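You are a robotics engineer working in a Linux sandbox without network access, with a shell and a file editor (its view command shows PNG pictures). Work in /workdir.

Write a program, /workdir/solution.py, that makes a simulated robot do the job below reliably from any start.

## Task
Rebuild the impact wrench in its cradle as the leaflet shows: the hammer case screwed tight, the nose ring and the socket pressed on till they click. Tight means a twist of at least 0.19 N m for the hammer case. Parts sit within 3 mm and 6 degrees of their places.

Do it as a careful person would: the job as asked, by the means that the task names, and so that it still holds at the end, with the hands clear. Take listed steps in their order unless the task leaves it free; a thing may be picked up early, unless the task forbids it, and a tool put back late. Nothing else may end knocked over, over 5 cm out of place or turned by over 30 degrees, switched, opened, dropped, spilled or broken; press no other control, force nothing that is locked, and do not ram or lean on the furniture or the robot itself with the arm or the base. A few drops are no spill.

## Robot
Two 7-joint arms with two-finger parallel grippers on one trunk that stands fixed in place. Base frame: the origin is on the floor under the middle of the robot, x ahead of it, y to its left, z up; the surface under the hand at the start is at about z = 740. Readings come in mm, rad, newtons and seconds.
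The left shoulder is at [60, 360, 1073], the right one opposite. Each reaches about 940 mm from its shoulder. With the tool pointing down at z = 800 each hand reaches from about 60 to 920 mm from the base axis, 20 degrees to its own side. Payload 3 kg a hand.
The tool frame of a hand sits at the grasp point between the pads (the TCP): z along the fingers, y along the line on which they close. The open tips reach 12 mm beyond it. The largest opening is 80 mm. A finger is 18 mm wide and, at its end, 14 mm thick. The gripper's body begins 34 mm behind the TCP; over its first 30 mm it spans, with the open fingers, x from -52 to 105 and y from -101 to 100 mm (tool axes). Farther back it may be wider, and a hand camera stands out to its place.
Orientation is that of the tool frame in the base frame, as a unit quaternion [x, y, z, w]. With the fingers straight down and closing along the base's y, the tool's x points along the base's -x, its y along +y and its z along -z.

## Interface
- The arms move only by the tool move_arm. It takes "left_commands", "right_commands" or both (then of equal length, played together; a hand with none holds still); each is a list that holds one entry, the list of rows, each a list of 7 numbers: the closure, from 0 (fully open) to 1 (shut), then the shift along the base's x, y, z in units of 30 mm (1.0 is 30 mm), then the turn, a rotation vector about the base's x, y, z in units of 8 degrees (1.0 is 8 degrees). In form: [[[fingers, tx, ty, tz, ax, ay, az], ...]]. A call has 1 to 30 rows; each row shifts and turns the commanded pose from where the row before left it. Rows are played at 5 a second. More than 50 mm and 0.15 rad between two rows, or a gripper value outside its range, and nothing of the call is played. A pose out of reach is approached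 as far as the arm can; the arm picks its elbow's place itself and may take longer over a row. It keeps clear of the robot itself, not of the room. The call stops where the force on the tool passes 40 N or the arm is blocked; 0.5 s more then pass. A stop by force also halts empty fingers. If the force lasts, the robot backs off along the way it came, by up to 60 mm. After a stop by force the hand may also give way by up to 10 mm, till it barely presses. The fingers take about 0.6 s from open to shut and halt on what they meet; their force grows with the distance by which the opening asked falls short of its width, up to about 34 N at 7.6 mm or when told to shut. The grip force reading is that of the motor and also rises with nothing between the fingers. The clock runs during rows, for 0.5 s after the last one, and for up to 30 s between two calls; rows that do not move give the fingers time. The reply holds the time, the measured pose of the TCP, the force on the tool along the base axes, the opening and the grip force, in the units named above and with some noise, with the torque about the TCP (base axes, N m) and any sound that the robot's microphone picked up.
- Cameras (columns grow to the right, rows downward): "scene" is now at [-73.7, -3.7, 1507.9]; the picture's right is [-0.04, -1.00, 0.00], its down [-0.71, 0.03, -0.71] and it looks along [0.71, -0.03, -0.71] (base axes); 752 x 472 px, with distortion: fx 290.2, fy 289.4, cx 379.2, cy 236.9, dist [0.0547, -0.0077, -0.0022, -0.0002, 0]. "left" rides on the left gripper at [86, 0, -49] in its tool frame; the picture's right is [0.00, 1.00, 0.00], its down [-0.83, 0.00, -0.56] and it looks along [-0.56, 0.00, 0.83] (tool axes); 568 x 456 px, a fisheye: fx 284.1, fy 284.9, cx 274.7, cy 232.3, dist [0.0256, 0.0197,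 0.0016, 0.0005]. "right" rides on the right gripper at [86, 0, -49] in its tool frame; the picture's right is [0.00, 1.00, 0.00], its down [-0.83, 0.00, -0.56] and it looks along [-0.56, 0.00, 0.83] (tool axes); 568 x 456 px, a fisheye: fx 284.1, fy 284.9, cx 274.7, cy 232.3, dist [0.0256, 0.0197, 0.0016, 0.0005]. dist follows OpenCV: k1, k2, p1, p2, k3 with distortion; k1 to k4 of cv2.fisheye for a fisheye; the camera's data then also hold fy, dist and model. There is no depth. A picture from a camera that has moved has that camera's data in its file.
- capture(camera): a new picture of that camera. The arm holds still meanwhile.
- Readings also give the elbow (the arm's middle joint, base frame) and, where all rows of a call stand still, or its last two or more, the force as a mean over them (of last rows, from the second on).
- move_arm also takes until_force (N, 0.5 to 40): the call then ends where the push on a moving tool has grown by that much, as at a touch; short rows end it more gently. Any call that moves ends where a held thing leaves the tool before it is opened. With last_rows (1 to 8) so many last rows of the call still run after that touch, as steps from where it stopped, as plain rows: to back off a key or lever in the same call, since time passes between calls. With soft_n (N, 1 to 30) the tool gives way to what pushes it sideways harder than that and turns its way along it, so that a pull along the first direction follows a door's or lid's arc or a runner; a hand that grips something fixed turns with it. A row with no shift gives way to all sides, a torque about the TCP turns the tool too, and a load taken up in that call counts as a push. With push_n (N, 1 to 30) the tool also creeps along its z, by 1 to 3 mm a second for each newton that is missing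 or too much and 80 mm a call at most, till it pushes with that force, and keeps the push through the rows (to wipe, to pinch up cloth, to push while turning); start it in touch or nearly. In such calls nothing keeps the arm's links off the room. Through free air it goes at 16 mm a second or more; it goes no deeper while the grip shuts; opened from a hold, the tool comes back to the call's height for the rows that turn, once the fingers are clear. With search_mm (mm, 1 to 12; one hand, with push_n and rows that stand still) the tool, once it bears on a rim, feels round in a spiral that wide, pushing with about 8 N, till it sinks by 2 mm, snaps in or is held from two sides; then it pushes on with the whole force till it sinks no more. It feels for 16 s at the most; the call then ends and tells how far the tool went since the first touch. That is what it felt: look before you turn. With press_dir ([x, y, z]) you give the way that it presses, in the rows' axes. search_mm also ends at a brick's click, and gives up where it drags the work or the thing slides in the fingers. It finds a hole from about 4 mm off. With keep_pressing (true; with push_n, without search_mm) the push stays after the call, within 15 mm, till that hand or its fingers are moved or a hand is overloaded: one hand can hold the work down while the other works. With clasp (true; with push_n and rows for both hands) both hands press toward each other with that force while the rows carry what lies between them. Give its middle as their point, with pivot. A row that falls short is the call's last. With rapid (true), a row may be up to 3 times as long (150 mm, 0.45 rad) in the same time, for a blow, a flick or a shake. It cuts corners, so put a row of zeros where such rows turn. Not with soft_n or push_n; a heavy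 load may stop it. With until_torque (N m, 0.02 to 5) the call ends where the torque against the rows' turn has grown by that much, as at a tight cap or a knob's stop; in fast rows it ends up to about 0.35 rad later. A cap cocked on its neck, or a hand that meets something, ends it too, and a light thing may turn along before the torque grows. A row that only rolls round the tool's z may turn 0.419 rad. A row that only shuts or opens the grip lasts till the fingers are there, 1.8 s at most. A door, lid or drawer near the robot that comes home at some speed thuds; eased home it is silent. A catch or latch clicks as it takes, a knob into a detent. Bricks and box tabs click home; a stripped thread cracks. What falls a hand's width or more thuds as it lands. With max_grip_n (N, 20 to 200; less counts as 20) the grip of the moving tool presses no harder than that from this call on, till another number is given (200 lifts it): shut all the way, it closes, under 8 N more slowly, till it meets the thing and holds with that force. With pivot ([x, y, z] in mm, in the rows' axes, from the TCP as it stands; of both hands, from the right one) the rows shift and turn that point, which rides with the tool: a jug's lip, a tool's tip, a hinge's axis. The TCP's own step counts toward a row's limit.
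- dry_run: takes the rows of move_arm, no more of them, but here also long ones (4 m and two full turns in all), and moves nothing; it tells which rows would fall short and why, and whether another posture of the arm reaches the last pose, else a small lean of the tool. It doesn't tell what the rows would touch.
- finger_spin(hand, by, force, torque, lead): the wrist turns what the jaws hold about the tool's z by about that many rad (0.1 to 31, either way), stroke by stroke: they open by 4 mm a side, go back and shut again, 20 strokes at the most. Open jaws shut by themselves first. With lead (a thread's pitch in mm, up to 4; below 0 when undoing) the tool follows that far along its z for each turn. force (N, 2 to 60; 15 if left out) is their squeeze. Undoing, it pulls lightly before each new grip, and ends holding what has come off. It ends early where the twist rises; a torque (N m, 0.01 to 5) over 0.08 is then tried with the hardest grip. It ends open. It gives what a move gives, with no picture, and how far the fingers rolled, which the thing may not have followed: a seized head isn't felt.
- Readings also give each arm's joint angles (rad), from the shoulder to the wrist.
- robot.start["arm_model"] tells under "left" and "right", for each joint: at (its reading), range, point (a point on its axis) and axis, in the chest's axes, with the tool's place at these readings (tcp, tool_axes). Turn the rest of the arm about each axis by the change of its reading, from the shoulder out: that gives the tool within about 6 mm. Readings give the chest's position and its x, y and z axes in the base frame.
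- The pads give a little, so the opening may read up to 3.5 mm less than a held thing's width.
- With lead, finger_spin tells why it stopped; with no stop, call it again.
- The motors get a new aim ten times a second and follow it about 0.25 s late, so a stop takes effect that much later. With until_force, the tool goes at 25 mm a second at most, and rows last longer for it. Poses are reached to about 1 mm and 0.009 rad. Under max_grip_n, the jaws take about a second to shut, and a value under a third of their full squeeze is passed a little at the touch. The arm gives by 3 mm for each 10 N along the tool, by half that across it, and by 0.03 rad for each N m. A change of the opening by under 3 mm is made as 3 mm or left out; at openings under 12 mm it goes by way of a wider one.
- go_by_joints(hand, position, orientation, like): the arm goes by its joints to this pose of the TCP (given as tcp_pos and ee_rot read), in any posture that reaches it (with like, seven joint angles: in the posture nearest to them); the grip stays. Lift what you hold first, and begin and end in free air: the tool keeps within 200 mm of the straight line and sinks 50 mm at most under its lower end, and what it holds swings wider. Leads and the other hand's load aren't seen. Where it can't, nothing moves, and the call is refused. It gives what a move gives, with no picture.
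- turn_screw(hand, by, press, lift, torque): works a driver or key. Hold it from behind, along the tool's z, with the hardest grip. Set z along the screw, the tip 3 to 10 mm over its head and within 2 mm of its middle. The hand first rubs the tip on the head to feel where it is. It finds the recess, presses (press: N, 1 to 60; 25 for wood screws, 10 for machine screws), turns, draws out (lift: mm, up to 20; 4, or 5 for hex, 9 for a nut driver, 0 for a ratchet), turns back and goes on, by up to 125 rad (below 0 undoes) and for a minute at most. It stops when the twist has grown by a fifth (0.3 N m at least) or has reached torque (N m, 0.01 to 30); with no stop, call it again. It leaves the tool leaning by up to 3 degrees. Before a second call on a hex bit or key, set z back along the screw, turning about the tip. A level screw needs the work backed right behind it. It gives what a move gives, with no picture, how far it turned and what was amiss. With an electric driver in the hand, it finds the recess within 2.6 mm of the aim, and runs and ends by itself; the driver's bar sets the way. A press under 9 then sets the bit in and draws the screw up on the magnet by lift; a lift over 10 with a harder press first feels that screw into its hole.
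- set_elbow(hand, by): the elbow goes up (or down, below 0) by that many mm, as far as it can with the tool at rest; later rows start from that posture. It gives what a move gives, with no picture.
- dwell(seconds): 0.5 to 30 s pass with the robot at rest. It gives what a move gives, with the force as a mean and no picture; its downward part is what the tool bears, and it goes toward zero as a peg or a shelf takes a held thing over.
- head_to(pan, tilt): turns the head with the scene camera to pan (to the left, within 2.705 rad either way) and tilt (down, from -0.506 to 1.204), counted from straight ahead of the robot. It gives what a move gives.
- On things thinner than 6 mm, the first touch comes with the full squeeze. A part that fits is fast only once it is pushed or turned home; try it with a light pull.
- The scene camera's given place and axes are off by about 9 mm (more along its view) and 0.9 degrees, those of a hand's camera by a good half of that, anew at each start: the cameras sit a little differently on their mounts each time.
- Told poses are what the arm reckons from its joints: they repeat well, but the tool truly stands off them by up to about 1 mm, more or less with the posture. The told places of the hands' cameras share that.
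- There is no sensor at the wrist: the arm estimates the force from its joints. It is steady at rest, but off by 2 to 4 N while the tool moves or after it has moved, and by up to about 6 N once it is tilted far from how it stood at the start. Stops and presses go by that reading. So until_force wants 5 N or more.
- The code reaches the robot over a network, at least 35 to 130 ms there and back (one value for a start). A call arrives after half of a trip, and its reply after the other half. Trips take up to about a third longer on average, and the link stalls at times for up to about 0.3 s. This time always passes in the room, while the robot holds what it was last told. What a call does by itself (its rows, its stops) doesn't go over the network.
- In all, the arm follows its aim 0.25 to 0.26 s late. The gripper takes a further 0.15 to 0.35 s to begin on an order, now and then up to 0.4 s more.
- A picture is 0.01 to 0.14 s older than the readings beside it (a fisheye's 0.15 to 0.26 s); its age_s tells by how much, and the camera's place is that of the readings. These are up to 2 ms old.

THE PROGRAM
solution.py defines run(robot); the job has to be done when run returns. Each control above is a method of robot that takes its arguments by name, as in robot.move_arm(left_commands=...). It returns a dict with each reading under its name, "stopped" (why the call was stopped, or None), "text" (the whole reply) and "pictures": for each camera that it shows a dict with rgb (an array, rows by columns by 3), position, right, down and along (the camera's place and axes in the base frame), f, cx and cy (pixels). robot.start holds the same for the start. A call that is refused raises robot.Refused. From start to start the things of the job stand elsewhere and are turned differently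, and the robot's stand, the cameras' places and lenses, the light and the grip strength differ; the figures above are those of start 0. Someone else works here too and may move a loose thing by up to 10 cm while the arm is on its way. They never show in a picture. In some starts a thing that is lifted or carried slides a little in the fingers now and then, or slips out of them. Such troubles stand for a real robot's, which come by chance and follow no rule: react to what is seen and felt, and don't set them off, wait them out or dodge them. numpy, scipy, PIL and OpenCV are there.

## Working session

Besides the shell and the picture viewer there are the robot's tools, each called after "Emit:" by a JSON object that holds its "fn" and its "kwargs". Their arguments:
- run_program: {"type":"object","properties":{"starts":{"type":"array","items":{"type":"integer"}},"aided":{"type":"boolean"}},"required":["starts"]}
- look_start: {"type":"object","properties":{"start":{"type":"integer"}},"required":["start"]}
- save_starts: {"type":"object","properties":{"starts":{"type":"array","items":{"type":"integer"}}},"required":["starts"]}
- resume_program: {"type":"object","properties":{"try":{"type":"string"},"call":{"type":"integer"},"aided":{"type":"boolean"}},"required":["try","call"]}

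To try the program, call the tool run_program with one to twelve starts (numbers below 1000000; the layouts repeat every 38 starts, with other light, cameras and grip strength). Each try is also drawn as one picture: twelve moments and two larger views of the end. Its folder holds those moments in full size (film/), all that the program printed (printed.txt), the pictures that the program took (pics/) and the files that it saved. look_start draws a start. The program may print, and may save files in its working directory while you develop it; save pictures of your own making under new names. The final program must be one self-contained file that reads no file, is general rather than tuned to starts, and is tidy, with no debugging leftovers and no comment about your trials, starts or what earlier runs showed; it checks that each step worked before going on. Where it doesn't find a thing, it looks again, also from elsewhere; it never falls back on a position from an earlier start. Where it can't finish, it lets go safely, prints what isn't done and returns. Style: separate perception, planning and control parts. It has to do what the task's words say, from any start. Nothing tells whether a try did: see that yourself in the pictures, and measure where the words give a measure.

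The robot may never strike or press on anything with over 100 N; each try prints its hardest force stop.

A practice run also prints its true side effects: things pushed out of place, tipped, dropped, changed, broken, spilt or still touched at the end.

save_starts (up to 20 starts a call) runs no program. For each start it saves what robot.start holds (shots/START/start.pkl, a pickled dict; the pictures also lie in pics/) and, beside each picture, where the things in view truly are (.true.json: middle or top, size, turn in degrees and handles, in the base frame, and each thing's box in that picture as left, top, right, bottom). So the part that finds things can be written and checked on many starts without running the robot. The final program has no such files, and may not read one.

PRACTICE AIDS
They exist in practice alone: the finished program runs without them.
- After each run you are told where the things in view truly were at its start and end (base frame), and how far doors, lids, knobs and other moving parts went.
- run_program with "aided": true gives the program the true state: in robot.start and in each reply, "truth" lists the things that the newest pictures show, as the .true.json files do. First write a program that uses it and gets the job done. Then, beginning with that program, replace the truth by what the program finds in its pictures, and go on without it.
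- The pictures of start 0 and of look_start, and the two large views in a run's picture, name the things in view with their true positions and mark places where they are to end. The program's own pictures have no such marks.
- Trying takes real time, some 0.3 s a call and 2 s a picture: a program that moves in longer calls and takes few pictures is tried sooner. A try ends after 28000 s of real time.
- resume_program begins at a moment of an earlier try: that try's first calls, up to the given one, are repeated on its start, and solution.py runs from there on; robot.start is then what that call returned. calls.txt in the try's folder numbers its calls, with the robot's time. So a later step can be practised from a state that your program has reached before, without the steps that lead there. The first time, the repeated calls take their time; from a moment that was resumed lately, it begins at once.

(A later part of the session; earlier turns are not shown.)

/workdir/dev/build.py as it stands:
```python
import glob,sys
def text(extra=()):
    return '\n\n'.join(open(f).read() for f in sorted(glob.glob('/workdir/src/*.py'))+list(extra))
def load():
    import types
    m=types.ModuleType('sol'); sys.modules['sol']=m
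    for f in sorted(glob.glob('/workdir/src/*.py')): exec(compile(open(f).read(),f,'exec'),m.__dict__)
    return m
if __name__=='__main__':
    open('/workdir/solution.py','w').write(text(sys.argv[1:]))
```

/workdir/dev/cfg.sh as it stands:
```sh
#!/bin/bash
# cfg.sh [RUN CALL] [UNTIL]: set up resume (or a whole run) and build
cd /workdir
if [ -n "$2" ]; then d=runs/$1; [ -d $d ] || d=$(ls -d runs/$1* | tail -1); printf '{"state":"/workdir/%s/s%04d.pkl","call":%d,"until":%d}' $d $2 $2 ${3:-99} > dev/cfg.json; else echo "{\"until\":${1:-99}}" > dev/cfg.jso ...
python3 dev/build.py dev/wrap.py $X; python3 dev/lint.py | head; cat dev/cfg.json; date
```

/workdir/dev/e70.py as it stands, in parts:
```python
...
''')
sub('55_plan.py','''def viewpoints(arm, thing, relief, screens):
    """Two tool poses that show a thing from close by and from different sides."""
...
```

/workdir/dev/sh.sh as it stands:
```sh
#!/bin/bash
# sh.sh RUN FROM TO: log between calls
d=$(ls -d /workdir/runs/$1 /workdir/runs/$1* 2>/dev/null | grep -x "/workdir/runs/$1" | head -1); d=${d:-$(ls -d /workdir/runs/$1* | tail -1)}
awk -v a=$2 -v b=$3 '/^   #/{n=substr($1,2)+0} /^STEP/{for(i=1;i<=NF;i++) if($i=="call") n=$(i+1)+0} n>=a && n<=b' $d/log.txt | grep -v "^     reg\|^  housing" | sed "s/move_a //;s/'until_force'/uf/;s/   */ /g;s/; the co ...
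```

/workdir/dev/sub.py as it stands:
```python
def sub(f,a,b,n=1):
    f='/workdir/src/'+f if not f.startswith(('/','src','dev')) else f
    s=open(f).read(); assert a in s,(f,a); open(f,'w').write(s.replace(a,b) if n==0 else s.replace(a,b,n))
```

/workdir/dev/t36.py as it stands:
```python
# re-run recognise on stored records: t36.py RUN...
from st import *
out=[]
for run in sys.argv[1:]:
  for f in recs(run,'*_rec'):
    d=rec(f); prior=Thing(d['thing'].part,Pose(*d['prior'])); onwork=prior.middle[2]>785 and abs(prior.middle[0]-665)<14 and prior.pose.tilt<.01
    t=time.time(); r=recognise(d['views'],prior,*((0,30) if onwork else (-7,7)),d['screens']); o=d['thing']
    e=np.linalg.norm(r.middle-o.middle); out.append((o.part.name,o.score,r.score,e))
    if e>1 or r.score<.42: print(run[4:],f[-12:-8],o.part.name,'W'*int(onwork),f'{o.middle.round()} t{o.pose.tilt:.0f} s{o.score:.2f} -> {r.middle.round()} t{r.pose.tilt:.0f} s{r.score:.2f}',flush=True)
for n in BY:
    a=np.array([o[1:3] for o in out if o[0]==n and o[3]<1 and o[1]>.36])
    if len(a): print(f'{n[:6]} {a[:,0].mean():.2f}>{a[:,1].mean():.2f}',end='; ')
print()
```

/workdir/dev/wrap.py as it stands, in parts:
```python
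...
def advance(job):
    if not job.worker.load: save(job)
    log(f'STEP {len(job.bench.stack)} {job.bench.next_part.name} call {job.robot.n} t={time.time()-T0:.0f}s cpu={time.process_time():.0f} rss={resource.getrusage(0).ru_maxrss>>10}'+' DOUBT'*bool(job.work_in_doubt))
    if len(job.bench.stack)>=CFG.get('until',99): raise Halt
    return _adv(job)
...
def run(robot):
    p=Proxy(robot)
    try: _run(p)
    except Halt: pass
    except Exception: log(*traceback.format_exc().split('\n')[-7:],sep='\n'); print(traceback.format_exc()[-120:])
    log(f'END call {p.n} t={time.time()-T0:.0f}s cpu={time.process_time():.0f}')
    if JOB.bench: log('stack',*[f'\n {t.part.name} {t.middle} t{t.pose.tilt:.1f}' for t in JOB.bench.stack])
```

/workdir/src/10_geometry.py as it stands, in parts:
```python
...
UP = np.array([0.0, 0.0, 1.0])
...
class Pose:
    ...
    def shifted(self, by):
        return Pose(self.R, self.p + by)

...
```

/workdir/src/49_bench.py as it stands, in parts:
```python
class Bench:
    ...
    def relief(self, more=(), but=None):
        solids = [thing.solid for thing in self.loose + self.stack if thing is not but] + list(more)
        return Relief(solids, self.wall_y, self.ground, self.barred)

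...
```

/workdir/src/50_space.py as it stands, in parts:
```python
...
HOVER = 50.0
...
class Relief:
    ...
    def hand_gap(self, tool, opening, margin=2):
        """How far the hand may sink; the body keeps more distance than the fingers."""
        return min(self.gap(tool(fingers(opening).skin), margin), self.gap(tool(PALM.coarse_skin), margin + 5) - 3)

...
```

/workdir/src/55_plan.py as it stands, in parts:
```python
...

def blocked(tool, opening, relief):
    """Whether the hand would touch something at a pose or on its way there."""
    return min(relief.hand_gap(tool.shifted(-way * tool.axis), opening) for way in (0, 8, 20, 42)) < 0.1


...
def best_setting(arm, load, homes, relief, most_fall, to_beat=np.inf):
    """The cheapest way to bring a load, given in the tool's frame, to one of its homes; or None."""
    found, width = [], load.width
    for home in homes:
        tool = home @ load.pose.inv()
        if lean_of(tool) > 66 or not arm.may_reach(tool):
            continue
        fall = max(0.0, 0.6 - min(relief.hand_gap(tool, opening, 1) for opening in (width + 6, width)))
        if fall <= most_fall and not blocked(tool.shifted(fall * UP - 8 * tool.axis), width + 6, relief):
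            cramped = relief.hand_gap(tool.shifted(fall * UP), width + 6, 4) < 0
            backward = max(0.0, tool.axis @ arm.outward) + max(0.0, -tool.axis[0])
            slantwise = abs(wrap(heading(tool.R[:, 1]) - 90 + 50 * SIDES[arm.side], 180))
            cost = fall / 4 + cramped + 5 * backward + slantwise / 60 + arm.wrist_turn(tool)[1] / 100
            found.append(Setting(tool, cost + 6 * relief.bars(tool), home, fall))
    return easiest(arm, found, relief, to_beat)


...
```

```bash
cd /workdir/dev; cat > e71.py <<'E'
from sub import sub
sub('55_plan.py','''        if fall <= most_fall and not blocked(tool.shifted(fall * UP - 8 * tool.axis), width + 6, relief):
''','''        if fall <= most_fall and not blocked(tool.shifted(fall * UP), width + 6, relief, (20, 35, HOVER)):
''')
sub('55_plan.py','''def blocked(tool, opening, relief):
    """Whether the hand would touch something at a pose or on its way there."""
    return min(relief.hand_gap(tool.shifted(-way * tool.axis), opening) for way in (0, 8, 20, 42)) < 0.1''','''def blocked(tool, opening, relief, ways=(0, 8, 20, 35, HOVER)):
    """Whether the hand would touch something at a pose or on its way there and back."""
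    return any(relief.hand_gap(tool.shifted(-way * tool.axis), opening) < 0.1 for way in ways)''')
E
python3 e71.py; cd ..; dev/cfg.sh | grep -v attr; cd dev; cat t62.py | head -40; (timeout 560 python3 t36.py 042_start59 042_start60 042_start61 042_start62 042_start65 042_start67 042_start69 042_start70 > /tmp/t36.txt 2>&1 &) ; timeout 560 python3 t31.py 042_start59 042_start60 042_start61 042_start62 042_start63 042_start64 042_start65 042_start66 042_start67 042_start68 | cut -c1-170; cat /tmp/t36.txt
```

```text
{"until":99}
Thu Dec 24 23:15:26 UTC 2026
from t31 import *
rng=np.random.default_rng(int(sys.argv[1])); T=float(sys.argv[2]); t0=time.time()
F=[f for p in ('036','037','039') for f in sorted(glob.glob(f'/workdir/runs/{p}_*/s0*.pkl'))]
C=Counter()
while time.time()-t0<T:
    f=F[rng.integers(len(F))]; run,n=f.split('/')[-2],int(f[-8:-4]); b,d=state(run,n)
    if len(b.stack)>16: continue
    part=b.next_part; th=next((t for t in b.loose if t.part is part),None)
    if th is None or part in (PLANET,SEAT,WASHER): continue
    rel=b.relief(but=th); P=th.pose
    if P.tilt<45: P=P.turned(swing(P.axis,UP),th.middle)
    P=P.shifted(rng.uniform(50,100)*level(rng.uniform(0,360))); pts=P(part.shape.skin); h=rel.heights(pts,5)
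    if np.ptp(h)>0.5 or h.max()>751: continue
    P=P.shifted((h.max()-pts[:,2].min())*UP); th.pose=P; arm=Sim(b.side_of(th.middle))
    vp=viewpoints(arm,th,b.relief(),b.screens(th))
    r='direct' if best_plan(arm,grasps(arm,th,rel),b.homes(part),rel,part.fall) else 'reloc' if relocation(arm,th,b.waiting_places(arm,th,b.relief()),b.homes(part),rel) else 'shove' if best_shove(arm,th,rel) else 'NONE'
    C[r]+=1
    if r in('NONE','shove') or not vp: print(r,'' if vp else 'NOVIEW',run,n,part.name,th.middle.round(),f't{P.tilt:.0f}@{heading(P.axis):.0f} r{np.hypot(*th.middle[:2]):.0f} d{np.linalg.norm((th.middle-arm.shoulder)[:2]):.0f} bore {b.housing.p[1]:.0f}',len(b.neighbours(th)),flush=True)
print(C)
042_start59
   hop rotor [763. 264. 761.] t92@-83 lean 0 -> [691.14 490.41 752.4 ] t90.0@-145 y-144.6 cost 7.5 2s
   rotor          [665. 472. 752.] t90 cost 10.7 lean 52>38 contact 10.5 fall 0.0 yaw -145>-60 0.6+0.5s
   hop hammer case [ 910. -201.  769.] t90@81 lean 30 -> [ 894.43 -456.    769.7 ] t90.0@126 y125.9 cost 15.0 2s
   hammer case    [ 867. -418.  770.] t90 cost 6.5 lean 52>38 contact 11.0 fall 0.0 yaw 126>60 0.5+0.5s
   socket         [ 685. -462.  754.] t90 cost 14.8 lean 33>60 contact 9.5 fall 0.0 yaw -40>75 0.6+0.8s
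   {'left': (48, 2, 4.7), 'right': (45, 3, 4.4)} 51s
042_start60
   hop rotor [874. 219. 752.] t92@6 lean 15 -> [681.42 345.   752.4 ] t90.0@131 y130.8 cost 10.0 2s
   rotor          [660. 369. 752.] t90 cost 9.5 lean 30>60 contact 13.5 fall 0.0 yaw -49>-180 0.5+0.4s
   hop socket [ 750. -468.  763.] t90@-9 lean 0 -> [ 713.22 -281.12  762.24] t90.0@-124 y-124.4 cost 7.1 3s
   socket         [ 702. -297.  762.] t90 cost 9.1 lean 30>60 contact 21.0 fall 0.0 yaw 56>-90 0.5+0.3s
   {'left': (48, 2, 4.7), 'right': (45, 3, 4.8)} 51s
042_start61
   {'left': (44, 0, 4.0), 'right': (41, 1, 3.9)} 41s
042_start62
   hop anvil [ 586. -125.  749.] t95@73 lean 0 -> [585.72 -51.54 751.82] t96.0@162 y151.5 cost 9.4 1s
   anvil          [565. -45. 750.] t96 cost 12.4 lean 51>45 contact 8.0 fall 0.0 yaw 162>100 0.5+0.3s
   hop hammer case [ 885. -147.  769.] t90@-66 lean 33 -> [571.49 -28.16 769.7 ] t90.0@-124 y-123.9 cost 12.7 2s
   hammer case    [545. -67. 770.] t90 cost 8.4 lean 30>60 contact 14.5 fall 0.0 yaw 56>180 0.5+0.7s
   {'left': (44, 0, 4.0), 'right': (49, 5, 5.2)} 48s
042_start63
   hop hammer case [ 860. -188.  769.] t90@-21 lean 10 -> [ 785.76 -228.36  778.5 ] t90.0@-123 y-122.5 cost 11.0 3s
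   hammer case    [ 761. -268.  779.] t90 cost 7.8 lean 54>38 contact 11.0 fall 0.0 yaw -115>60 0.5+0.6s
   socket         [ 733. -463.  754.] t91 cost 12.3 lean 31>60 contact 21.0 fall 0.0 yaw -42>90 0.6+0.3s
   {'left': (44, 0, 3.9), 'right': (45, 3, 4.2)} 49s
042_start64
   hop rotor [882. 294. 752.] t91@1 lean 20 -> [663.08 507.14 752.4 ] t90.0@-119 y-118.6 cost 13.8 1s
   rotor          [648. 479. 752.] t90 cost 10.8 lean 38>52 contact 12.5 fall 0.0 yaw -119>-60 0.5+0.5s
   hop hammer case [ 895. -156.  769.] t91@-72 lean 34 -> [ 932.45 -356.    769.7 ] t90.0@-156 y-156.0 cost 14.0 2s
   hammer case    [ 890. -375.  770.] t90 cost 8.0 lean 30>60 contact 14.5 fall 0.0 yaw 24>180 0.5+0.6s
   hop socket [ 705. -376.  761.] t117@-100 lean 27 -> [ 592.25 -114.64  753.4 ] t90.0@-131 y-130.8 cost 8.0 3s
   socket         [ 580. -129.  753.] t90 cost 11.9 lean 30>60 contact 7.5 fall 0.0 yaw 49>180 0.6+0.3s
   {'left': (48, 3, 4.7), 'right': (49, 4, 4.9)} 54s
042_start65
   anvil          [ 590. -147.  749.] t95 cost 11.6 lean 50>45 contact 7.5 fall 0.0 yaw 171>80 0.5+0.3s
   hop hammer case [ 821. -141.  778.] t89@78 lean 41 -> [ 670.49 -251.62  748.86] t0.0@112 y70.1 cost 13.9 7s
   hammer case    [ 670. -252.  796.] t0 cost 1.4 lean 0>0 contact 8.0 fall 0.0 yaw 57>62 0.6+3.4s
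   {'left': (44, 5, 4.6), 'right': (45, 5, 4.5)} 54s
042_start66
   {'left': (44, 0, 4.1), 'right': (41, 2, 4.0)} 47s
042_start67
   anvil          [ 546. -192.  748.] t95 cost 11.3 lean 50>45 contact 7.5 fall 0.0 yaw 151>78 0.6+0.3s
   {'left': (44, 0, 4.1), 'right': (41, 3, 4.2)} 47s
042_start68
   hop rotor [748. 234. 761.] t91@-76 lean 5 -> [676.74 434.33 752.4 ] t90.0@-125 y-125.4 cost 8.2 2s
   rotor          [658. 408. 752.] t90 cost 11.3 lean 30>60 contact 13.5 fall 0.0 yaw -125>-75 0.6+0.4s
   hop hammer case [ 876. -174.  769.] t91@153 lean 22 -> [ 801.6  -242.69  778.44] t90.0@-148 y-147.5 cost 7.8 3s
   hammer case    [ 762. -268.  778.] t90 cost 8.2 lean 30>60 contact 14.5 fall 0.0 yaw 32>180 0.5+0.6s
   hop socket [ 754. -438.  758.] t105@-107 lean 15 -> [ 715.45 -219.16  762.13] t90.0@-119 y-120.3 cost 7.7 3s
   socket         [ 706. -236.  762.] t90 cost 9.1 lean 30>60 contact 21.0 fall 0.0 yaw 61>181 0.5+0.3s
   {'left': (48, 2, 4.6), 'right': (49, 2, 4.9)} 56s
start59 0364 nose ring  [568. -48. 745.] t0 s0.03 -> [568. -48. 745.] t0 s0.03
start60 0094 bearing plate  [654.  80. 772.] t55 s0.15 -> [654.  83. 776.] t55 s0.13
start61 0249 spring  [ 556. -182.  749.] t0 s0.00 -> [ 556. -182.  749.] t0 s0.00
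start62 0158 ring gear  [700. 144. 768.] t50 s0.15 -> [712. 146. 762.] t53 s0.15
start62 0276 anvil  [ 586. -125.  749.] t96 s0.35 -> [ 586. -125.  749.] t96 s0.35
start62 0304 anvil  [ 586. -125.  749.] t95 s0.37 -> [ 586. -125.  749.] t95 s0.37
start62 0316 anvil  [560. -31. 750.] t94 s0.41 -> [560. -31. 750.] t94 s0.41
start70 0292 hammer case  [ 855. -203.  774.] t85 s0.25 -> [ 855. -191.  773.] t91 s0.22
stator 0.59>0.59; rotor 0.60>0.60; bearin 0.54>0.54; planet 0.60>0.60; planet 0.55>0.55; ring g 0.63>0.63; cam sh 0.66>0.66; spring 0.54>0.54; spring 0.52>0.52; hammer 0.53>0.53; anvil 0.46>0.46; thrust 0.65>0.65; hammer 0.56>0.56; nose r 0.61>0.61; socket 0.63>0.63; 
```

```bash
cd /workdir; ls runs/042_start63/s06*; dev/cfg.sh 042_start63 681 | grep -v attr
```

```text
runs/042_start63/s0602.pkl
runs/042_start63/s0615.pkl
runs/042_start63/s0643.pkl
runs/042_start63/s0664.pkl
runs/042_start63/s0680.pkl
runs/042_start63/s0681.pkl
runs/042_start63/s0685.pkl
{"state":"/workdir/runs/042_start63/s0681.pkl","call":681,"until":99}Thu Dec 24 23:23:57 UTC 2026
```

Emit:
{"fn": "resume_program", "kwargs": {"try": "042_start63", "call": 681}}

```text
start 63: the program ran to its end; ended at 2075 s after 38 calls; force stops 0; side effects: none; picture: runs/043_start63/film.png
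truly, at the start (base frame, mm): copper wound stator middle [556.0, 293.0, 756.0], turned 80.0 degrees; magnet rotor middle [620.0, 337.0, 772.0], turned -95.0 degrees; bearing plate middle [635.0, 138.0, 755.0], turned -68.0 degrees; planet carrier middle [600.0, 99.0, 756.0], turned 13.0 degrees; brass planet gear middle [795.0, 272.0, 758.0], turned -93.0 degrees; brass planet gear middle [803.0, 231.0, 758.0], turned -93.0 degrees; brass planet gear middle [791.0, 194.0, 758.0], turned -93.0 degrees; ring gear middle [666.0, 233.0, 756.0], turned 159.0 degrees; cam shaft middle [667.0, 106.0, 774.0], turned 42.0 degrees; brass spring seat middle [630.0, -250.0, 761.0], turned -90.0 degrees; blue spring middle [625.0, -191.0, 751.0], turned -167.0 degrees; impact hammer middle [615.0, -386.0, 764.0], turned -40.0 degrees; winged anvil middle [704.0, -225.0, 770.0], turned -179.0 degrees; white thrust washer middle [697.0, -312.0, 758.0], turned -90.0 degrees; hammer case middle [861.0, -188.0, 769.0], turned -114.0 degrees; rubber nose ring middle [775.0, -360.0, 754.0], turned -90.0 degrees
truly, at the end (base frame, mm): hammer case middle [660.0, -34.0, 852.0], turned -22.0 degrees; rubber nose ring middle [660.0, -34.0, 894.0], turned -81.0 degrees; black nut socket middle [660.0, -33.0, 920.0], turned 168.0 degrees; motor parts board middle [717.0, 205.0, 751.0], turned -93.0 degrees; hammer parts board middle [700.0, -315.0, 751.0], turned -90.0 degrees; stripped wrench body middle [728.0, -39.0, 805.0], turned -95.0 degrees; service cradle middle [734.0, -40.0, 767.0], turned -95.0 degrees; wrench leaflet middle [1019.0, -28.0, 873.0], turned -94.0 degrees
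The wrench is rebuilt.
```

```bash
cd /workdir; grep "slid \[.*work\|work slid\|rss" runs/043_start63/log.txt; dev/cfg.sh | grep -v attr; rm -rf runs/0[0-2]*_start*/pics runs/03[0-5]_start*/pics; du -sh runs
```

```text
STEP 16 socket call 681 t=780s cpu=1 rss=98 DOUBT
  MISHAP? work slid [-6.08 16.11  0.  ]
STEP 16 socket call 685 t=800s cpu=15 rss=147
{"until":99}
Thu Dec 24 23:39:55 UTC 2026
9.6G	runs
```

Emit:
{"fn": "run_program", "kwargs": {"starts": [71,72,73,74,75,76,77,78,79]}}

```text
start 71: the program ran to its end; ended at 1096 s after 430 calls; force stops 0; side effects: none; picture: runs/044_start71/film.png
truly, at the start (base frame, mm): copper wound stator middle [631.0, 354.0, 765.0], turned -156.0 degrees; magnet rotor middle [870.0, 264.0, 752.0], turned 87.0 degrees; bearing plate middle [709.0, 142.0, 751.0], turned 87.0 degrees; planet carrier middle [605.0, 168.0, 758.0], turned 50.0 degrees; brass planet gear middle [775.0, 335.0, 758.0], turned -90.0 degrees; brass planet gear middle [785.0, 295.0, 758.0], turned -90.0 degrees; brass planet gear middle [775.0, 257.0, 758.0], turned -90.0 degrees; ring gear middle [821.0, 182.0, 756.0], turned -8.0 degrees; cam shaft middle [720.0, 297.0, 774.0], turned -123.0 degrees; brass spring seat middle [630.0, -200.0, 761.0], turned -90.0 degrees; blue spring middle [592.0, -253.0, 760.0], turned 165.0 degrees; impact hammer middle [599.0, -346.0, 764.0], turned -29.0 degrees; winged anvil middle [789.0, -199.0, 770.0], turned -89.0 degrees; white thrust washer middle [697.0, -262.0, 758.0], turned -90.0 degrees; hammer case middle [705.0, -105.0, 769.0], turned 90.0 degrees; rubber nose ring middle [775.0, -290.0, 754.0], turned 32.0 degrees
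truly, at the end (base frame, mm): hammer case middle [666.0, 0.0, 852.0], turned -44.0 degrees; rubber nose ring middle [666.0, 0.0, 894.0], turned 28.0 degrees; black nut socket middle [666.0, 0.0, 920.0], turned 175.0 degrees; hammer parts board middle [700.0, -265.0, 751.0], turned -90.0 degrees; motor parts board middle [700.0, 264.0, 751.0], turned -90.0 degrees; stripped wrench body middle [734.0, 0.0, 805.0], turned -90.0 degrees; service cradle middle [740.0, 0.0, 767.0], turned -90.0 degrees; wrench leaflet middle [1036.0, -93.0, 873.0], turned -76.0 degrees
The wrench is rebuilt.

start 72: the program ran to its end; ended at 1271 s after 514 calls; force stops 0; side effects: none; picture: runs/044_start72/film.png
truly, at the start (base frame, mm): copper wound stator middle [775.0, 140.0, 765.0], turned -89.0 degrees; magnet rotor middle [617.0, 130.0, 762.0], turned 173.0 degrees; bearing plate middle [840.0, 336.0, 746.0], turned 128.0 degrees; planet carrier middle [695.0, 262.0, 766.0], turned -85.0 degrees; brass planet gear middle [764.0, 277.0, 758.0], turned -85.0 degrees; brass planet gear middle [778.0, 238.0, 758.0], turned -85.0 degrees; brass planet gear middle [771.0, 200.0, 758.0], turned -85.0 degrees; ring gear middle [832.0, 223.0, 752.0], turned 77.0 degrees; cam shaft middle [651.0, 325.0, 769.0], turned 50.0 degrees; brass spring seat middle [636.0, -252.0, 761.0], turned -87.0 degrees; blue spring middle [593.0, -333.0, 760.0], turned 55.0 degrees; impact hammer middle [584.0, -433.0, 760.0], turned -32.0 degrees; winged anvil middle [688.0, -173.0, 749.0], turned 19.0 degrees; white thrust washer middle [706.0, -310.0, 758.0], turned -87.0 degrees; hammer case middle [792.0, -227.0, 778.0], turned -113.0 degrees; rubber nose ring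 middle [787.0, -354.0, 754.0], turned -87.0 degrees
truly, at the end (base frame, mm): hammer case middle [666.0, -50.0, 852.0], turned -175.0 degrees; rubber nose ring middle [666.0, -50.0, 894.0], turned -81.0 degrees; black nut socket middle [666.0, -50.0, 920.0], turned 85.0 degrees; motor parts board middle [695.0, 201.0, 751.0], turned -85.0 degrees; hammer parts board middle [710.0, -313.0, 751.0], turned -87.0 degrees; stripped wrench body middle [734.0, -50.0, 805.0], turned -90.0 degrees; service cradle middle [740.0, -50.0, 767.0], turned -90.0 degrees; wrench leaflet middle [1024.0, -20.0, 873.0], turned -99.0 degrees
The wrench is rebuilt.

start 73: the program ran to its end; ended at 961 s after 378 calls; force stops 0; side effects: none; picture: runs/044_start73/film.png
truly, at the start (base frame, mm): copper wound stator middle [795.0, 153.0, 762.0], turned -114.0 degrees; magnet rotor middle [768.0, 354.0, 761.0], turned -69.0 degrees; bearing plate middle [664.0, 308.0, 755.0], turned -133.0 degrees; planet carrier middle [704.0, 388.0, 754.0], turned -79.0 degrees; brass planet gear middle [786.0, 337.0, 758.0], turned -88.0 degrees; brass planet gear middle [796.0, 298.0, 758.0], turned -88.0 degrees; brass planet gear middle [788.0, 259.0, 758.0], turned -88.0 degrees; ring gear middle [776.0, 387.0, 752.0], turned 5.0 degrees; cam shaft middle [694.0, 240.0, 774.0], turned 86.0 degrees; brass spring seat middle [630.0, -200.0, 761.0], turned -90.0 degrees; blue spring middle [561.0, -281.0, 755.0], turned -139.0 degrees; impact hammer middle [608.0, -433.0, 755.0], turned -88.0 degrees; winged anvil middle [556.0, -142.0, 761.0], turned 105.0 degrees; white thrust washer middle [697.0, -262.0, 758.0], turned -90.0 degrees; hammer case middle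 [795.0, -193.0, 778.0], turned 124.0 degrees; rubber nose ring middle [761.0, -292.0, 754.0], turned 7.0 degrees
truly, at the end (base frame, mm): hammer case middle [666.0, 0.0, 852.0], turned -124.0 degrees; rubber nose ring middle [666.0, 0.0, 894.0], turned 18.0 degrees; black nut socket middle [666.0, 1.0, 920.0], turned -97.0 degrees; hammer parts board middle [700.0, -265.0, 751.0], turned -90.0 degrees; motor parts board middle [713.0, 264.0, 751.0], turned -88.0 degrees; stripped wrench body middle [734.0, 0.0, 805.0], turned -90.0 degrees; service cradle middle [740.0, 0.0, 767.0], turned -90.0 degrees; wrench leaflet middle [1029.0, 32.0, 873.0], turned -92.0 degrees
The wrench is rebuilt.

start 74: the program ran to its end; ended at 1133 s after 454 calls; force stops 0; side effects: none; picture: runs/044_start74/film.png
truly, at the start (base frame, mm): copper wound stator middle [836.0, 257.0, 761.0], turned 20.0 degrees; magnet rotor middle [863.0, 139.0, 753.0], turned 86.0 degrees; bearing plate middle [721.0, 248.0, 755.0], turned 125.0 degrees; planet carrier middle [587.0, 50.0, 755.0], turned 30.0 degrees; brass planet gear middle [776.0, 220.0, 758.0], turned -95.0 degrees; brass planet gear middle [783.0, 179.0, 758.0], turned -95.0 degrees; brass planet gear middle [769.0, 142.0, 758.0], turned -95.0 degrees; ring gear middle [576.0, 206.0, 756.0], turned 176.0 degrees; cam shaft middle [716.0, 122.0, 778.0], turned 101.0 degrees; brass spring seat middle [630.0, -300.0, 761.0], turned -90.0 degrees; blue spring middle [684.0, -307.0, 760.0], turned 148.0 degrees; impact hammer middle [604.0, -440.0, 764.0], turned 157.0 degrees; winged anvil middle [596.0, -241.0, 761.0], turned -100.0 degrees; white thrust washer middle [697.0, -362.0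, 758.0], turned -90.0 degrees; hammer case middle [830.0, -214.0, 769.0], turned 65.0 degrees; rubber nose ring middle [775.0, -410.0, 754.0], turned -90.0 degrees
truly, at the end (base frame, mm): hammer case middle [666.0, -100.0, 852.0], turned -13.0 degrees; rubber nose ring middle [666.0, -100.0, 894.0], turned -74.0 degrees; black nut socket middle [666.0, -100.0, 920.0], turned -90.0 degrees; motor parts board middle [695.0, 156.0, 751.0], turned -95.0 degrees; hammer parts board middle [701.0, -365.0, 751.0], turned -90.0 degrees; stripped wrench body middle [734.0, -99.0, 805.0], turned -90.0 degrees; service cradle middle [740.0, -100.0, 767.0], turned -90.0 degrees; wrench leaflet middle [1031.0, -209.0, 873.0], turned -78.0 degrees
The wrench is rebuilt.

start 75: the program ran to its end; ended at 1188 s after 470 calls; force stops 0; side effects: none; picture: runs/044_start75/film.png
truly, at the start (base frame, mm): copper wound stator middle [647.0, 188.0, 765.0], turned -5.0 degrees; magnet rotor middle [569.0, 45.0, 772.0], turned -76.0 degrees; bearing plate middle [565.0, 154.0, 752.0], turned 156.0 degrees; planet carrier middle [724.0, 56.0, 757.0], turned 164.0 degrees; brass planet gear middle [775.0, 235.0, 758.0], turned -90.0 degrees; brass planet gear middle [785.0, 195.0, 758.0], turned -90.0 degrees; brass planet gear middle [775.0, 157.0, 758.0], turned -90.0 degrees; ring gear middle [828.0, 92.0, 755.0], turned -51.0 degrees; cam shaft middle [563.0, 112.0, 771.0], turned 128.0 degrees; brass spring seat middle [630.0, -300.0, 761.0], turned -90.0 degrees; blue spring middle [695.0, -316.0, 760.0], turned -22.0 degrees; impact hammer middle [568.0, -484.0, 759.0], turned 136.0 degrees; winged anvil middle [693.0, -239.0, 766.0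], turned -34.0 degrees; white thrust washer middle [697.0, -362.0, 758.0], turned -90.0 degrees; hammer case middle [807.0, -273.0, 778.0], turned 44.0 degrees; rubber nose ring middle [562.0, -386.0, 751.0], turned 61.0 degrees
truly, at the end (base frame, mm): hammer case middle [666.0, -100.0, 852.0], turned -126.0 degrees; rubber nose ring middle [666.0, -100.0, 894.0], turned 95.0 degrees; black nut socket middle [666.0, -100.0, 920.0], turned -173.0 degrees; hammer parts board middle [700.0, -365.0, 751.0], turned -90.0 degrees; motor parts board middle [700.0, 165.0, 751.0], turned -90.0 degrees; stripped wrench body middle [734.0, -99.0, 805.0], turned -90.0 degrees; service cradle middle [740.0, -100.0, 767.0], turned -90.0 degrees; wrench leaflet middle [1025.0, -2.0, 873.0], turned -86.0 degrees
The wrench is rebuilt.

start 76: the program ran to its end; ended at 1081 s after 411 calls; force stops 0; side effects: none; picture: runs/044_start76/film.png
truly, at the start (base frame, mm): copper wound stator middle [821.0, 354.0, 762.0], turned -67.0 degrees; magnet rotor middle [582.0, 220.0, 781.0], turned -165.0 degrees; bearing plate middle [687.0, 143.0, 753.0], turned -18.0 degrees; planet carrier middle [576.0, 370.0, 754.0], turned -94.0 degrees; brass planet gear middle [763.0, 331.0, 758.0], turned -86.0 degrees; brass planet gear middle [776.0, 292.0, 758.0], turned -86.0 degrees; brass planet gear middle [769.0, 253.0, 758.0], turned -86.0 degrees; ring gear middle [559.0, 154.0, 752.0], turned 128.0 degrees; cam shaft middle [667.0, 378.0, 769.0], turned -175.0 degrees; brass spring seat middle [638.0, -206.0, 761.0], turned -85.0 degrees; blue spring middle [557.0, -233.0, 751.0], turned -10.0 degrees; impact hammer middle [616.0, -345.0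, 764.0], turned -82.0 degrees; winged anvil middle [722.0, -148.0, 768.0], turned -171.0 degrees; white thrust washer middle [710.0, -263.0, 758.0], turned -85.0 degrees; hammer case middle [812.0, -188.0, 778.0], turned 1.0 degrees; rubber nose ring middle [791.0, -305.0, 754.0], turned -85.0 degrees
truly, at the end (base frame, mm): hammer case middle [666.0, 0.0, 852.0], turned -173.0 degrees; rubber nose ring middle [666.0, 0.0, 894.0], turned -86.0 degrees; black nut socket middle [665.0, 1.0, 920.0], turned -86.0 degrees; motor parts board middle [693.0, 255.0, 751.0], turned -86.0 degrees; hammer parts board middle [715.0, -267.0, 751.0], turned -85.0 degrees; stripped wrench body middle [734.0, 1.0, 805.0], turned -90.0 degrees; service cradle middle [740.0, 0.0, 767.0], turned -90.0 degrees; wrench leaflet middle [1036.0, -23.0, 873.0], turned -91.0 degrees
The wrench is rebuilt.

start 77: the program ran to its end; ended at 1231 s after 496 calls; force stops 0; side effects: none; picture: runs/044_start77/film.png
truly, at the start (base frame, mm): copper wound stator middle [614.0, 355.0, 765.0], turned 140.0 degrees; magnet rotor middle [672.0, 159.0, 781.0], turned 108.0 degrees; bearing plate middle [782.0, 142.0, 753.0], turned -104.0 degrees; planet carrier middle [838.0, 285.0, 755.0], turned -169.0 degrees; brass planet gear middle [778.0, 324.0, 758.0], turned -94.0 degrees; brass planet gear middle [785.0, 284.0, 758.0], turned -94.0 degrees; brass planet gear middle [772.0, 246.0, 758.0], turned -94.0 degrees; ring gear middle [612.0, 193.0, 756.0], turned -164.0 degrees; cam shaft middle [726.0, 357.0, 774.0], turned -96.0 degrees; brass spring seat middle [624.0, -197.0, 761.0], turned -92.0 degrees; blue spring middle [577.0, -169.0, 760.0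], turned -170.0 degrees; impact hammer middle [598.0, -356.0, 764.0], turned -166.0 degrees; winged anvil middle [532.0, -273.0, 749.0], turned 109.0 degrees; white thrust washer middle [689.0, -261.0, 758.0], turned -92.0 degrees; hammer case middle [795.0, -179.0, 778.0], turned 21.0 degrees; rubber nose ring middle [765.0, -312.0, 754.0], turned -92.0 degrees
truly, at the end (base frame, mm): hammer case middle [666.0, 0.0, 852.0], turned -174.0 degrees; rubber nose ring middle [666.0, 0.0, 894.0], turned -82.0 degrees; black nut socket middle [666.0, 0.0, 920.0], turned -95.0 degrees; motor parts board middle [698.0, 259.0, 751.0], turned -94.0 degrees; hammer parts board middle [691.0, -264.0, 751.0], turned -92.0 degrees; stripped wrench body middle [734.0, 0.0, 805.0], turned -90.0 degrees; service cradle middle [740.0, 0.0, 767.0], turned -90.0 degrees; wrench leaflet middle [1029.0, 25.0, 873.0], turned -95.0 degrees
The wrench is rebuilt.

start 78: the program ran to its end; ended at 1145 s after 450 calls; force stops 0; side effects: none; picture: runs/044_start78/film.png
truly, at the start (base frame, mm): copper wound stator middle [572.0, 325.0, 762.0], turned -113.0 degrees; magnet rotor middle [874.0, 234.0, 752.0], turned -95.0 degrees; bearing plate middle [680.0, 237.0, 755.0], turned -63.0 degrees; planet carrier middle [692.0, 286.0, 763.0], turned -177.0 degrees; brass planet gear middle [781.0, 337.0, 758.0], turned -91.0 degrees; brass planet gear middle [790.0, 296.0, 758.0], turned -91.0 degrees; brass planet gear middle [779.0, 259.0, 758.0], turned -91.0 degrees; ring gear middle [793.0, 148.0, 752.0], turned -69.0 degrees; cam shaft middle [580.0, 210.0, 774.0], turned -22.0 degrees; brass spring seat middle [618.0, -203.0, 761.0],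 turned -87.0 degrees; blue spring middle [844.0, -245.0, 751.0], turned -31.0 degrees; impact hammer middle [617.0, -312.0, 764.0], turned -43.0 degrees; winged anvil middle [676.0, -125.0, 749.0], turned -1.0 degrees; white thrust washer middle [689.0, -261.0, 758.0], turned -87.0 degrees; hammer case middle [773.0, -125.0, 769.0], turned 90.0 degrees; rubber nose ring middle [769.0, -305.0, 754.0], turned -87.0 degrees
truly, at the end (base frame, mm): hammer case middle [666.0, 0.0, 852.0], turned 142.0 degrees; rubber nose ring middle [666.0, 0.0, 894.0], turned -94.0 degrees; black nut socket middle [666.0, 0.0, 920.0], turned -6.0 degrees; motor parts board middle [706.0, 269.0, 751.0], turned -92.0 degrees; stripped wrench body middle [734.0, 1.0, 805.0], turned -90.0 degrees; hammer parts board middle [640.0, -341.0, 751.0], turned -100.0 degrees; service cradle middle [740.0, 0.0, 767.0], turned -90.0 degrees; wrench leaflet middle [1030.0, -20.0, 873.0], turned -91.0 degrees
The wrench is rebuilt.

start 79: the program ran to its end; ended at 1242 s after 497 calls; force stops 0; side effects: none; picture: runs/044_start79/film.png
truly, at the start (base frame, mm): copper wound stator middle [615.0, 281.0, 762.0], turned 57.0 degrees; magnet rotor middle [617.0, 133.0, 781.0], turned -163.0 degrees; bearing plate middle [705.0, 98.0, 755.0], turned -87.0 degrees; planet carrier middle [703.0, 50.0, 754.0], turned 131.0 degrees; brass planet gear middle [778.0, 242.0, 758.0], turned -87.0 degrees; brass planet gear middle [790.0, 203.0, 758.0], turned -87.0 degrees; brass planet gear middle [781.0, 164.0, 758.0], turned -87.0 degrees; ring gear middle [770.0, 113.0, 756.0], turned -4.0 degrees; cam shaft middle [729.0, 267.0, 774.0], turned -163.0 degrees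; brass spring seat middle [642.0, -300.0, 761.0], turned -92.0 degrees; blue spring middle [844.0, -420.0, 756.0], turned -46.0 degrees; impact hammer middle [580.0, -485.0, 760.0], turned -37.0 degrees; winged anvil middle [556.0, -362.0, 761.0], turned 113.0 degrees; white thrust washer middle [707.0, -364.0, 758.0], turned -92.0 degrees; hammer case middle [771.0, -248.0, 776.0], turned 58.0 degrees; rubber nose ring middle [783.0, -414.0, 754.0], turned -92.0 degrees
truly, at the end (base frame, mm): hammer case middle [666.0, -100.0, 852.0], turned -56.0 degrees; rubber nose ring middle [666.0, -100.0, 894.0], turned -106.0 degrees; black nut socket middle [666.0, -100.0, 920.0], turned -1.0 degrees; hammer parts board middle [710.0, -367.0, 751.0], turned -92.0 degrees; motor parts board middle [706.0, 169.0, 751.0], turned -87.0 degrees; stripped wrench body middle [734.0, -100.0, 805.0], turned -90.0 degrees; service cradle middle [740.0, -100.0, 767.0], turned -90.0 degrees; wrench leaflet middle [1038.0, -6.0, 873.0], turned -78.0 degrees
The wrench is rebuilt.
```

```bash
cd /workdir; sed -i 's/ rss={resource.getrusage(0).ru_maxrss>>10}//' dev/wrap.py; sed -i "s/log(f'END call {p.n} t={time.time()-T0:.0f}s cpu={time.process_time():.0f}')/log(f'END call {p.n} t={time.time()-T0:.0f}s cpu={time.process_time():.0f} rss={resource.getrusage(0).ru_maxrss>>10}')/" dev/wrap.py; grep -n "STEP 16" runs/044_start77/log.txt | head -3; dev/sh.sh 044_start77 428 470 210 | grep -v "fit_squ" | head -50; echo; dev/sh.sh 044_start79 410 432 170
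```

```text
534:STEP 16 socket call 439 t=1116s cpu=182 rss=383
565:STEP 16 socket call 451 t=1138s cpu=186 rss=383
590:STEP 16 socket call 461 t=1159s cpu=190 rss=383
 #428 r17 [665.1 2.4 926.4] F[-1.4 0.1 -0.6] w46.2 E-235,1280 q-0.0,1.0 
 held nose ri [663.61 0.47 912.7 ] t0.8@73 y-60.4 s0.40
 slid [0.12 -0.08 0.77] [0.1 0.99 -0.03]
 #431 r5 [666. 2.8 915.6] F[1.2 -1.4 1.4] w49.4 E-235,1276 q-0.0,0.9 
 #432 r14 {uf: 6} [666.1 1.7 906.1] F[0.6 -2.8 2.7] w49.4 E-234,1273 q-0.0,0.9 stopped in row 11 (right hand): touch 
 #433 r4 [666.3 3. 906.1] F[0.5 -1. -0.3] w55.2 E-234,1273 q-0.0,0.9 
 #434 r10 [666. 1.8 955.5] F[0.2 -0.7 -0.4] w55.2 E-241,1290 q-0.0,1.0 
 #435 r7 [665.2 1.1 926.1] F[0.4 0.1 -0.1] w37.4 E-236,1280 q-0.0,1.0 
 #436 r24 {uf: 33} [665.7 1.8 912. ] F[-6. -3.3 24.7] w37.8 E-235,1274 q-0.0,1.0 {'heard': 'snap'}
 , tilt: [0.058, 0.789] | heard: snap
 #437 r10 [664.9 0.9 948.3] F[0.4 -1.2 -1. ] w37.4 E-240,1287 q-0.0,1.0 
 seated nose ri [664.51 -0.66 889.12] t0.2@-98 y-60.2 s0.65
 off [-0.2 -1.1 -0.16]
STEP 16 socket call 439 t=1116s cpu=182 rss=383
 #440 r13 [665.1 -0.8 982.2] F[0. 0.3 0.2] w79.8 E-234,1297 q0.0,1.1 
 #442 r22 [665.1 -0.5 982.1] F[-0.4 -0.7 0.9] w79.8 E-264,1295 q-0.2,1.1 
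 drive anvil [664.8 0.65 871.4 ] t0.1@103 y85.9 s0.44
 #444 r24 [720.5 -409. 829.1] F[0.2 -1.2 0.4] w79.8 E-375,1270 q0.0,0.7 
 #446 r23 [721.5 -409.2 829.2] F[0.1 -1.4 0.6] w79.8 E-315,1261 q0.4,0.8 
 rec socket [738.26 -406.54 754.02] t88.3@-170 y-169.8 s0.62
 groove 0.025
 groove 0.097
 plan cost 13.1 grasp [727.65 -408.44 756.34] lean 32 yaw 10 home [664.78 0.74 901.28] t0.0@0 y85.9 fall 0.0
 swing [0.29 0.72 -0.41 1.74 0.39 0.76 0.21] > [-0. 1.16 -0.07 0.65 -0.05 1.86 -0.23]
 #448 r2 [721.5 -409.2 829.3] F[0.1 -1.3 0.5] w39.9 E-315,1261 q0.4,0.8 
 MISHAP the robot refused a call (it found no way there; nothing moved)
 #449 r17 [605.2 -239.3 983.9] F[0.6 0.3 -0.5] w39.9 E-323,1375 q0.0,0.9 
 swing [0.47 0.14 -0.26 2.14 0.04 0.87 -0.6 ] > [-0. 1.16 -0.07 0.65 -0.05 1.86 -0.23]
 #450 r2 [605.2 -239.3 983.9] F[0.6 0.2 -0.4] w39.9 E-323,1375 q0.0,0.9 
 #451 go_by_ r0 [724.3 -303.6 954.7] F[0. 0.3 0.7] w39.9 E-314,1275 q-0.0,1.4 
 MISHAP the robot refused a call (it found no way there; nothing moved)
 MISHAP the right hand did not get to where it was sent
PRINT Trying again: the right hand did not get to where it was sent.
STEP 16 socket call 451 t=1138s cpu=186 rss=383
 #452 r19 [665.1 -0.4 982.3] F[-0.4 -1.2 0.9] w79.8 E-237,1297 q0.0,1.1 
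 #454 r22 [664.7 -0.9 982.2] F[1. 1.4 -0.2] w79.8 E-270,1293 q-0.2,1.1 
 drive anvil [665.1 0.23 871.53] t0.1@108 y82.8 s0.46
 #456 r24 [720.5 -409.1 831. ] F[-0.5 -0.6 0.4] w79.8 E-383,1272 q-0.0,0.7 
 #458 r23 [720.5 -409.6 831.1] F[-0.5 -0.4 0.7] w79.8 E-323,1265 q0.3,0.8 
 rec socket [700.69 -413.3 755.35] t91.6@10 y10.3 s0.61
 groove 0.092
 groove 0.024
 plan cost 17.3 grasp [730.06 -407.97 760.88] lean 32 yaw 190 home [665.07 0.31 901.28] t0.0@0 y-7.2 fall 0.0
 #460 r30 [752.8 -402.9 805.8] F[-0.9 -0.1 0.6] w39.9 E-373,1062 q-0.3,1.8 
 #461 r6 [751.5 -403.6 805.8] F[-0.5 1. 0.5] w39.9 E-374,1065 q-0.3,1.8 
 MISHAP the right hand did not get to where it was sent
PRINT Trying again: the right hand did not get to where it was sent.
STEP 16 socket call 461 t=1159s cpu=190 rss=383
 #462 r26 [663. -1. 981.2] F[-0.7 -1.1 -0.2] w79.8 E-238,1298 q0.0,1.1 
 #464 r22 [665.1 -1.6 981.1] F[-0.1 -1. 0.1] w79.8 E-270,1292 q-0.2,1.1 

 #410 r4 [784.2 -413.8 763.2] F[-0.9 -0.6 1.3] w46.7 E-385,1182 q-0.0,0.8 
 #411 r21 [666.7 -98.7 929. ] F[0.6 0.2 -0.3] w48.7 E-289,1312 q-0.1,0.9 
 held nose ri [665.62 -99.97 910.98] t1.5@47 y15.2 s0.41
 slid [0.8 -0.03 4.68] [-0.2 1.32 0.11]
 #414 r7 [666.5 -98.9 950.6] F[0.6 0.7 -1.6] w45.8 E-293,1320 q-0.1,0.9 stopped in row 3 (right hand): the held thing left the tool 
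 MISHAP the right hand did not get to where it was sent
PRINT Trying again: the right hand did not get to where it was sent.
STEP 15 nose ring call 414 t=1120s cpu=180 rss=393 DOUBT
 #415 r13 [577.8 -127.2 777.9] F[0. -0.1 -0.2] w45.8 E-271,1296 q-0.1,0.4 
 #416 r17 {uf: 5} [578.5 -127.3 757.2] F[1.4 0.8 3.2] w45.8 E-267,1283 q-0.1,0.4 
 #417 r4 [578.5 -127.3 757.2] F[1.1 0.6 1.9] w56.0 E-267,1283 q-0.1,0.4 
 #418 r9 [577. -127.8 806.9] F[1. 1. -1.] w56.0 E-278,1313 q-0.1,0.5 
 #419 r16 [666.1 -100.2 982.7] F[-0.2 0.4 0.2] w80.0 E-303,1326 q-0.1,1.0 
 #421 r23 [666.4 -99.8 982.4] F[-0.3 -1.8 1.3] w80.0 E-277,1328 q0.0,1.0 
STEP 15 nose ring call 422 t=1135s cpu=182 rss=393
 #423 r19 [558.3 -136. 820.2] F[-0.1 1. 0.4] w80.0 E-301,1330 q-0.3,0.1 
 #425 r18 [575.9 -127.9 870.7] F[0.1 0. 0.8] w80.0 E-348,1333 q-0.4,0.7 
 rec nose ri [578.62 -127.33 740.52] t0.0@-116 y-144.0 s0.62
 plan cost 3.8 grasp [578.62 -127.33 753.4 ] lean 0 yaw 19 home [666.6 -99.89 889.84] t0.0@0 y-134.8 fall 0.0
 #427 r25 [578.4 -128.6 803. ] F[-1.1 1.1 0.7] w61.8 E-295,1308 q-0.2,0.5 
 reach_f nose ri [578.46 -127.41 740.52] t0.0@-156 y-144.0 s0.55
 #429 r15 {uf: 8} [577.9 -127. 753.1] F[-0.3 -0.1 1.4] w61.8 E-284,1279 q-0.2,0.4 
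 #430 r4 [577.9 -127. 753.2] F[-0.3 -0.4 1.6] w46.1 E-284,1279 q-0.2,0.4 
 #431 r13 [666.3 -99.9 928.1] F[1.1 0.3 1.2] w46.1 E-298,1311 q-0.1,0.9 
 held nose ri [666.4 -99.67 914.78] t0.8@28 y-134.7 s0.31
 slid [-0.15 -0.19 0.41] [-0.01 0.51 0. ]
```

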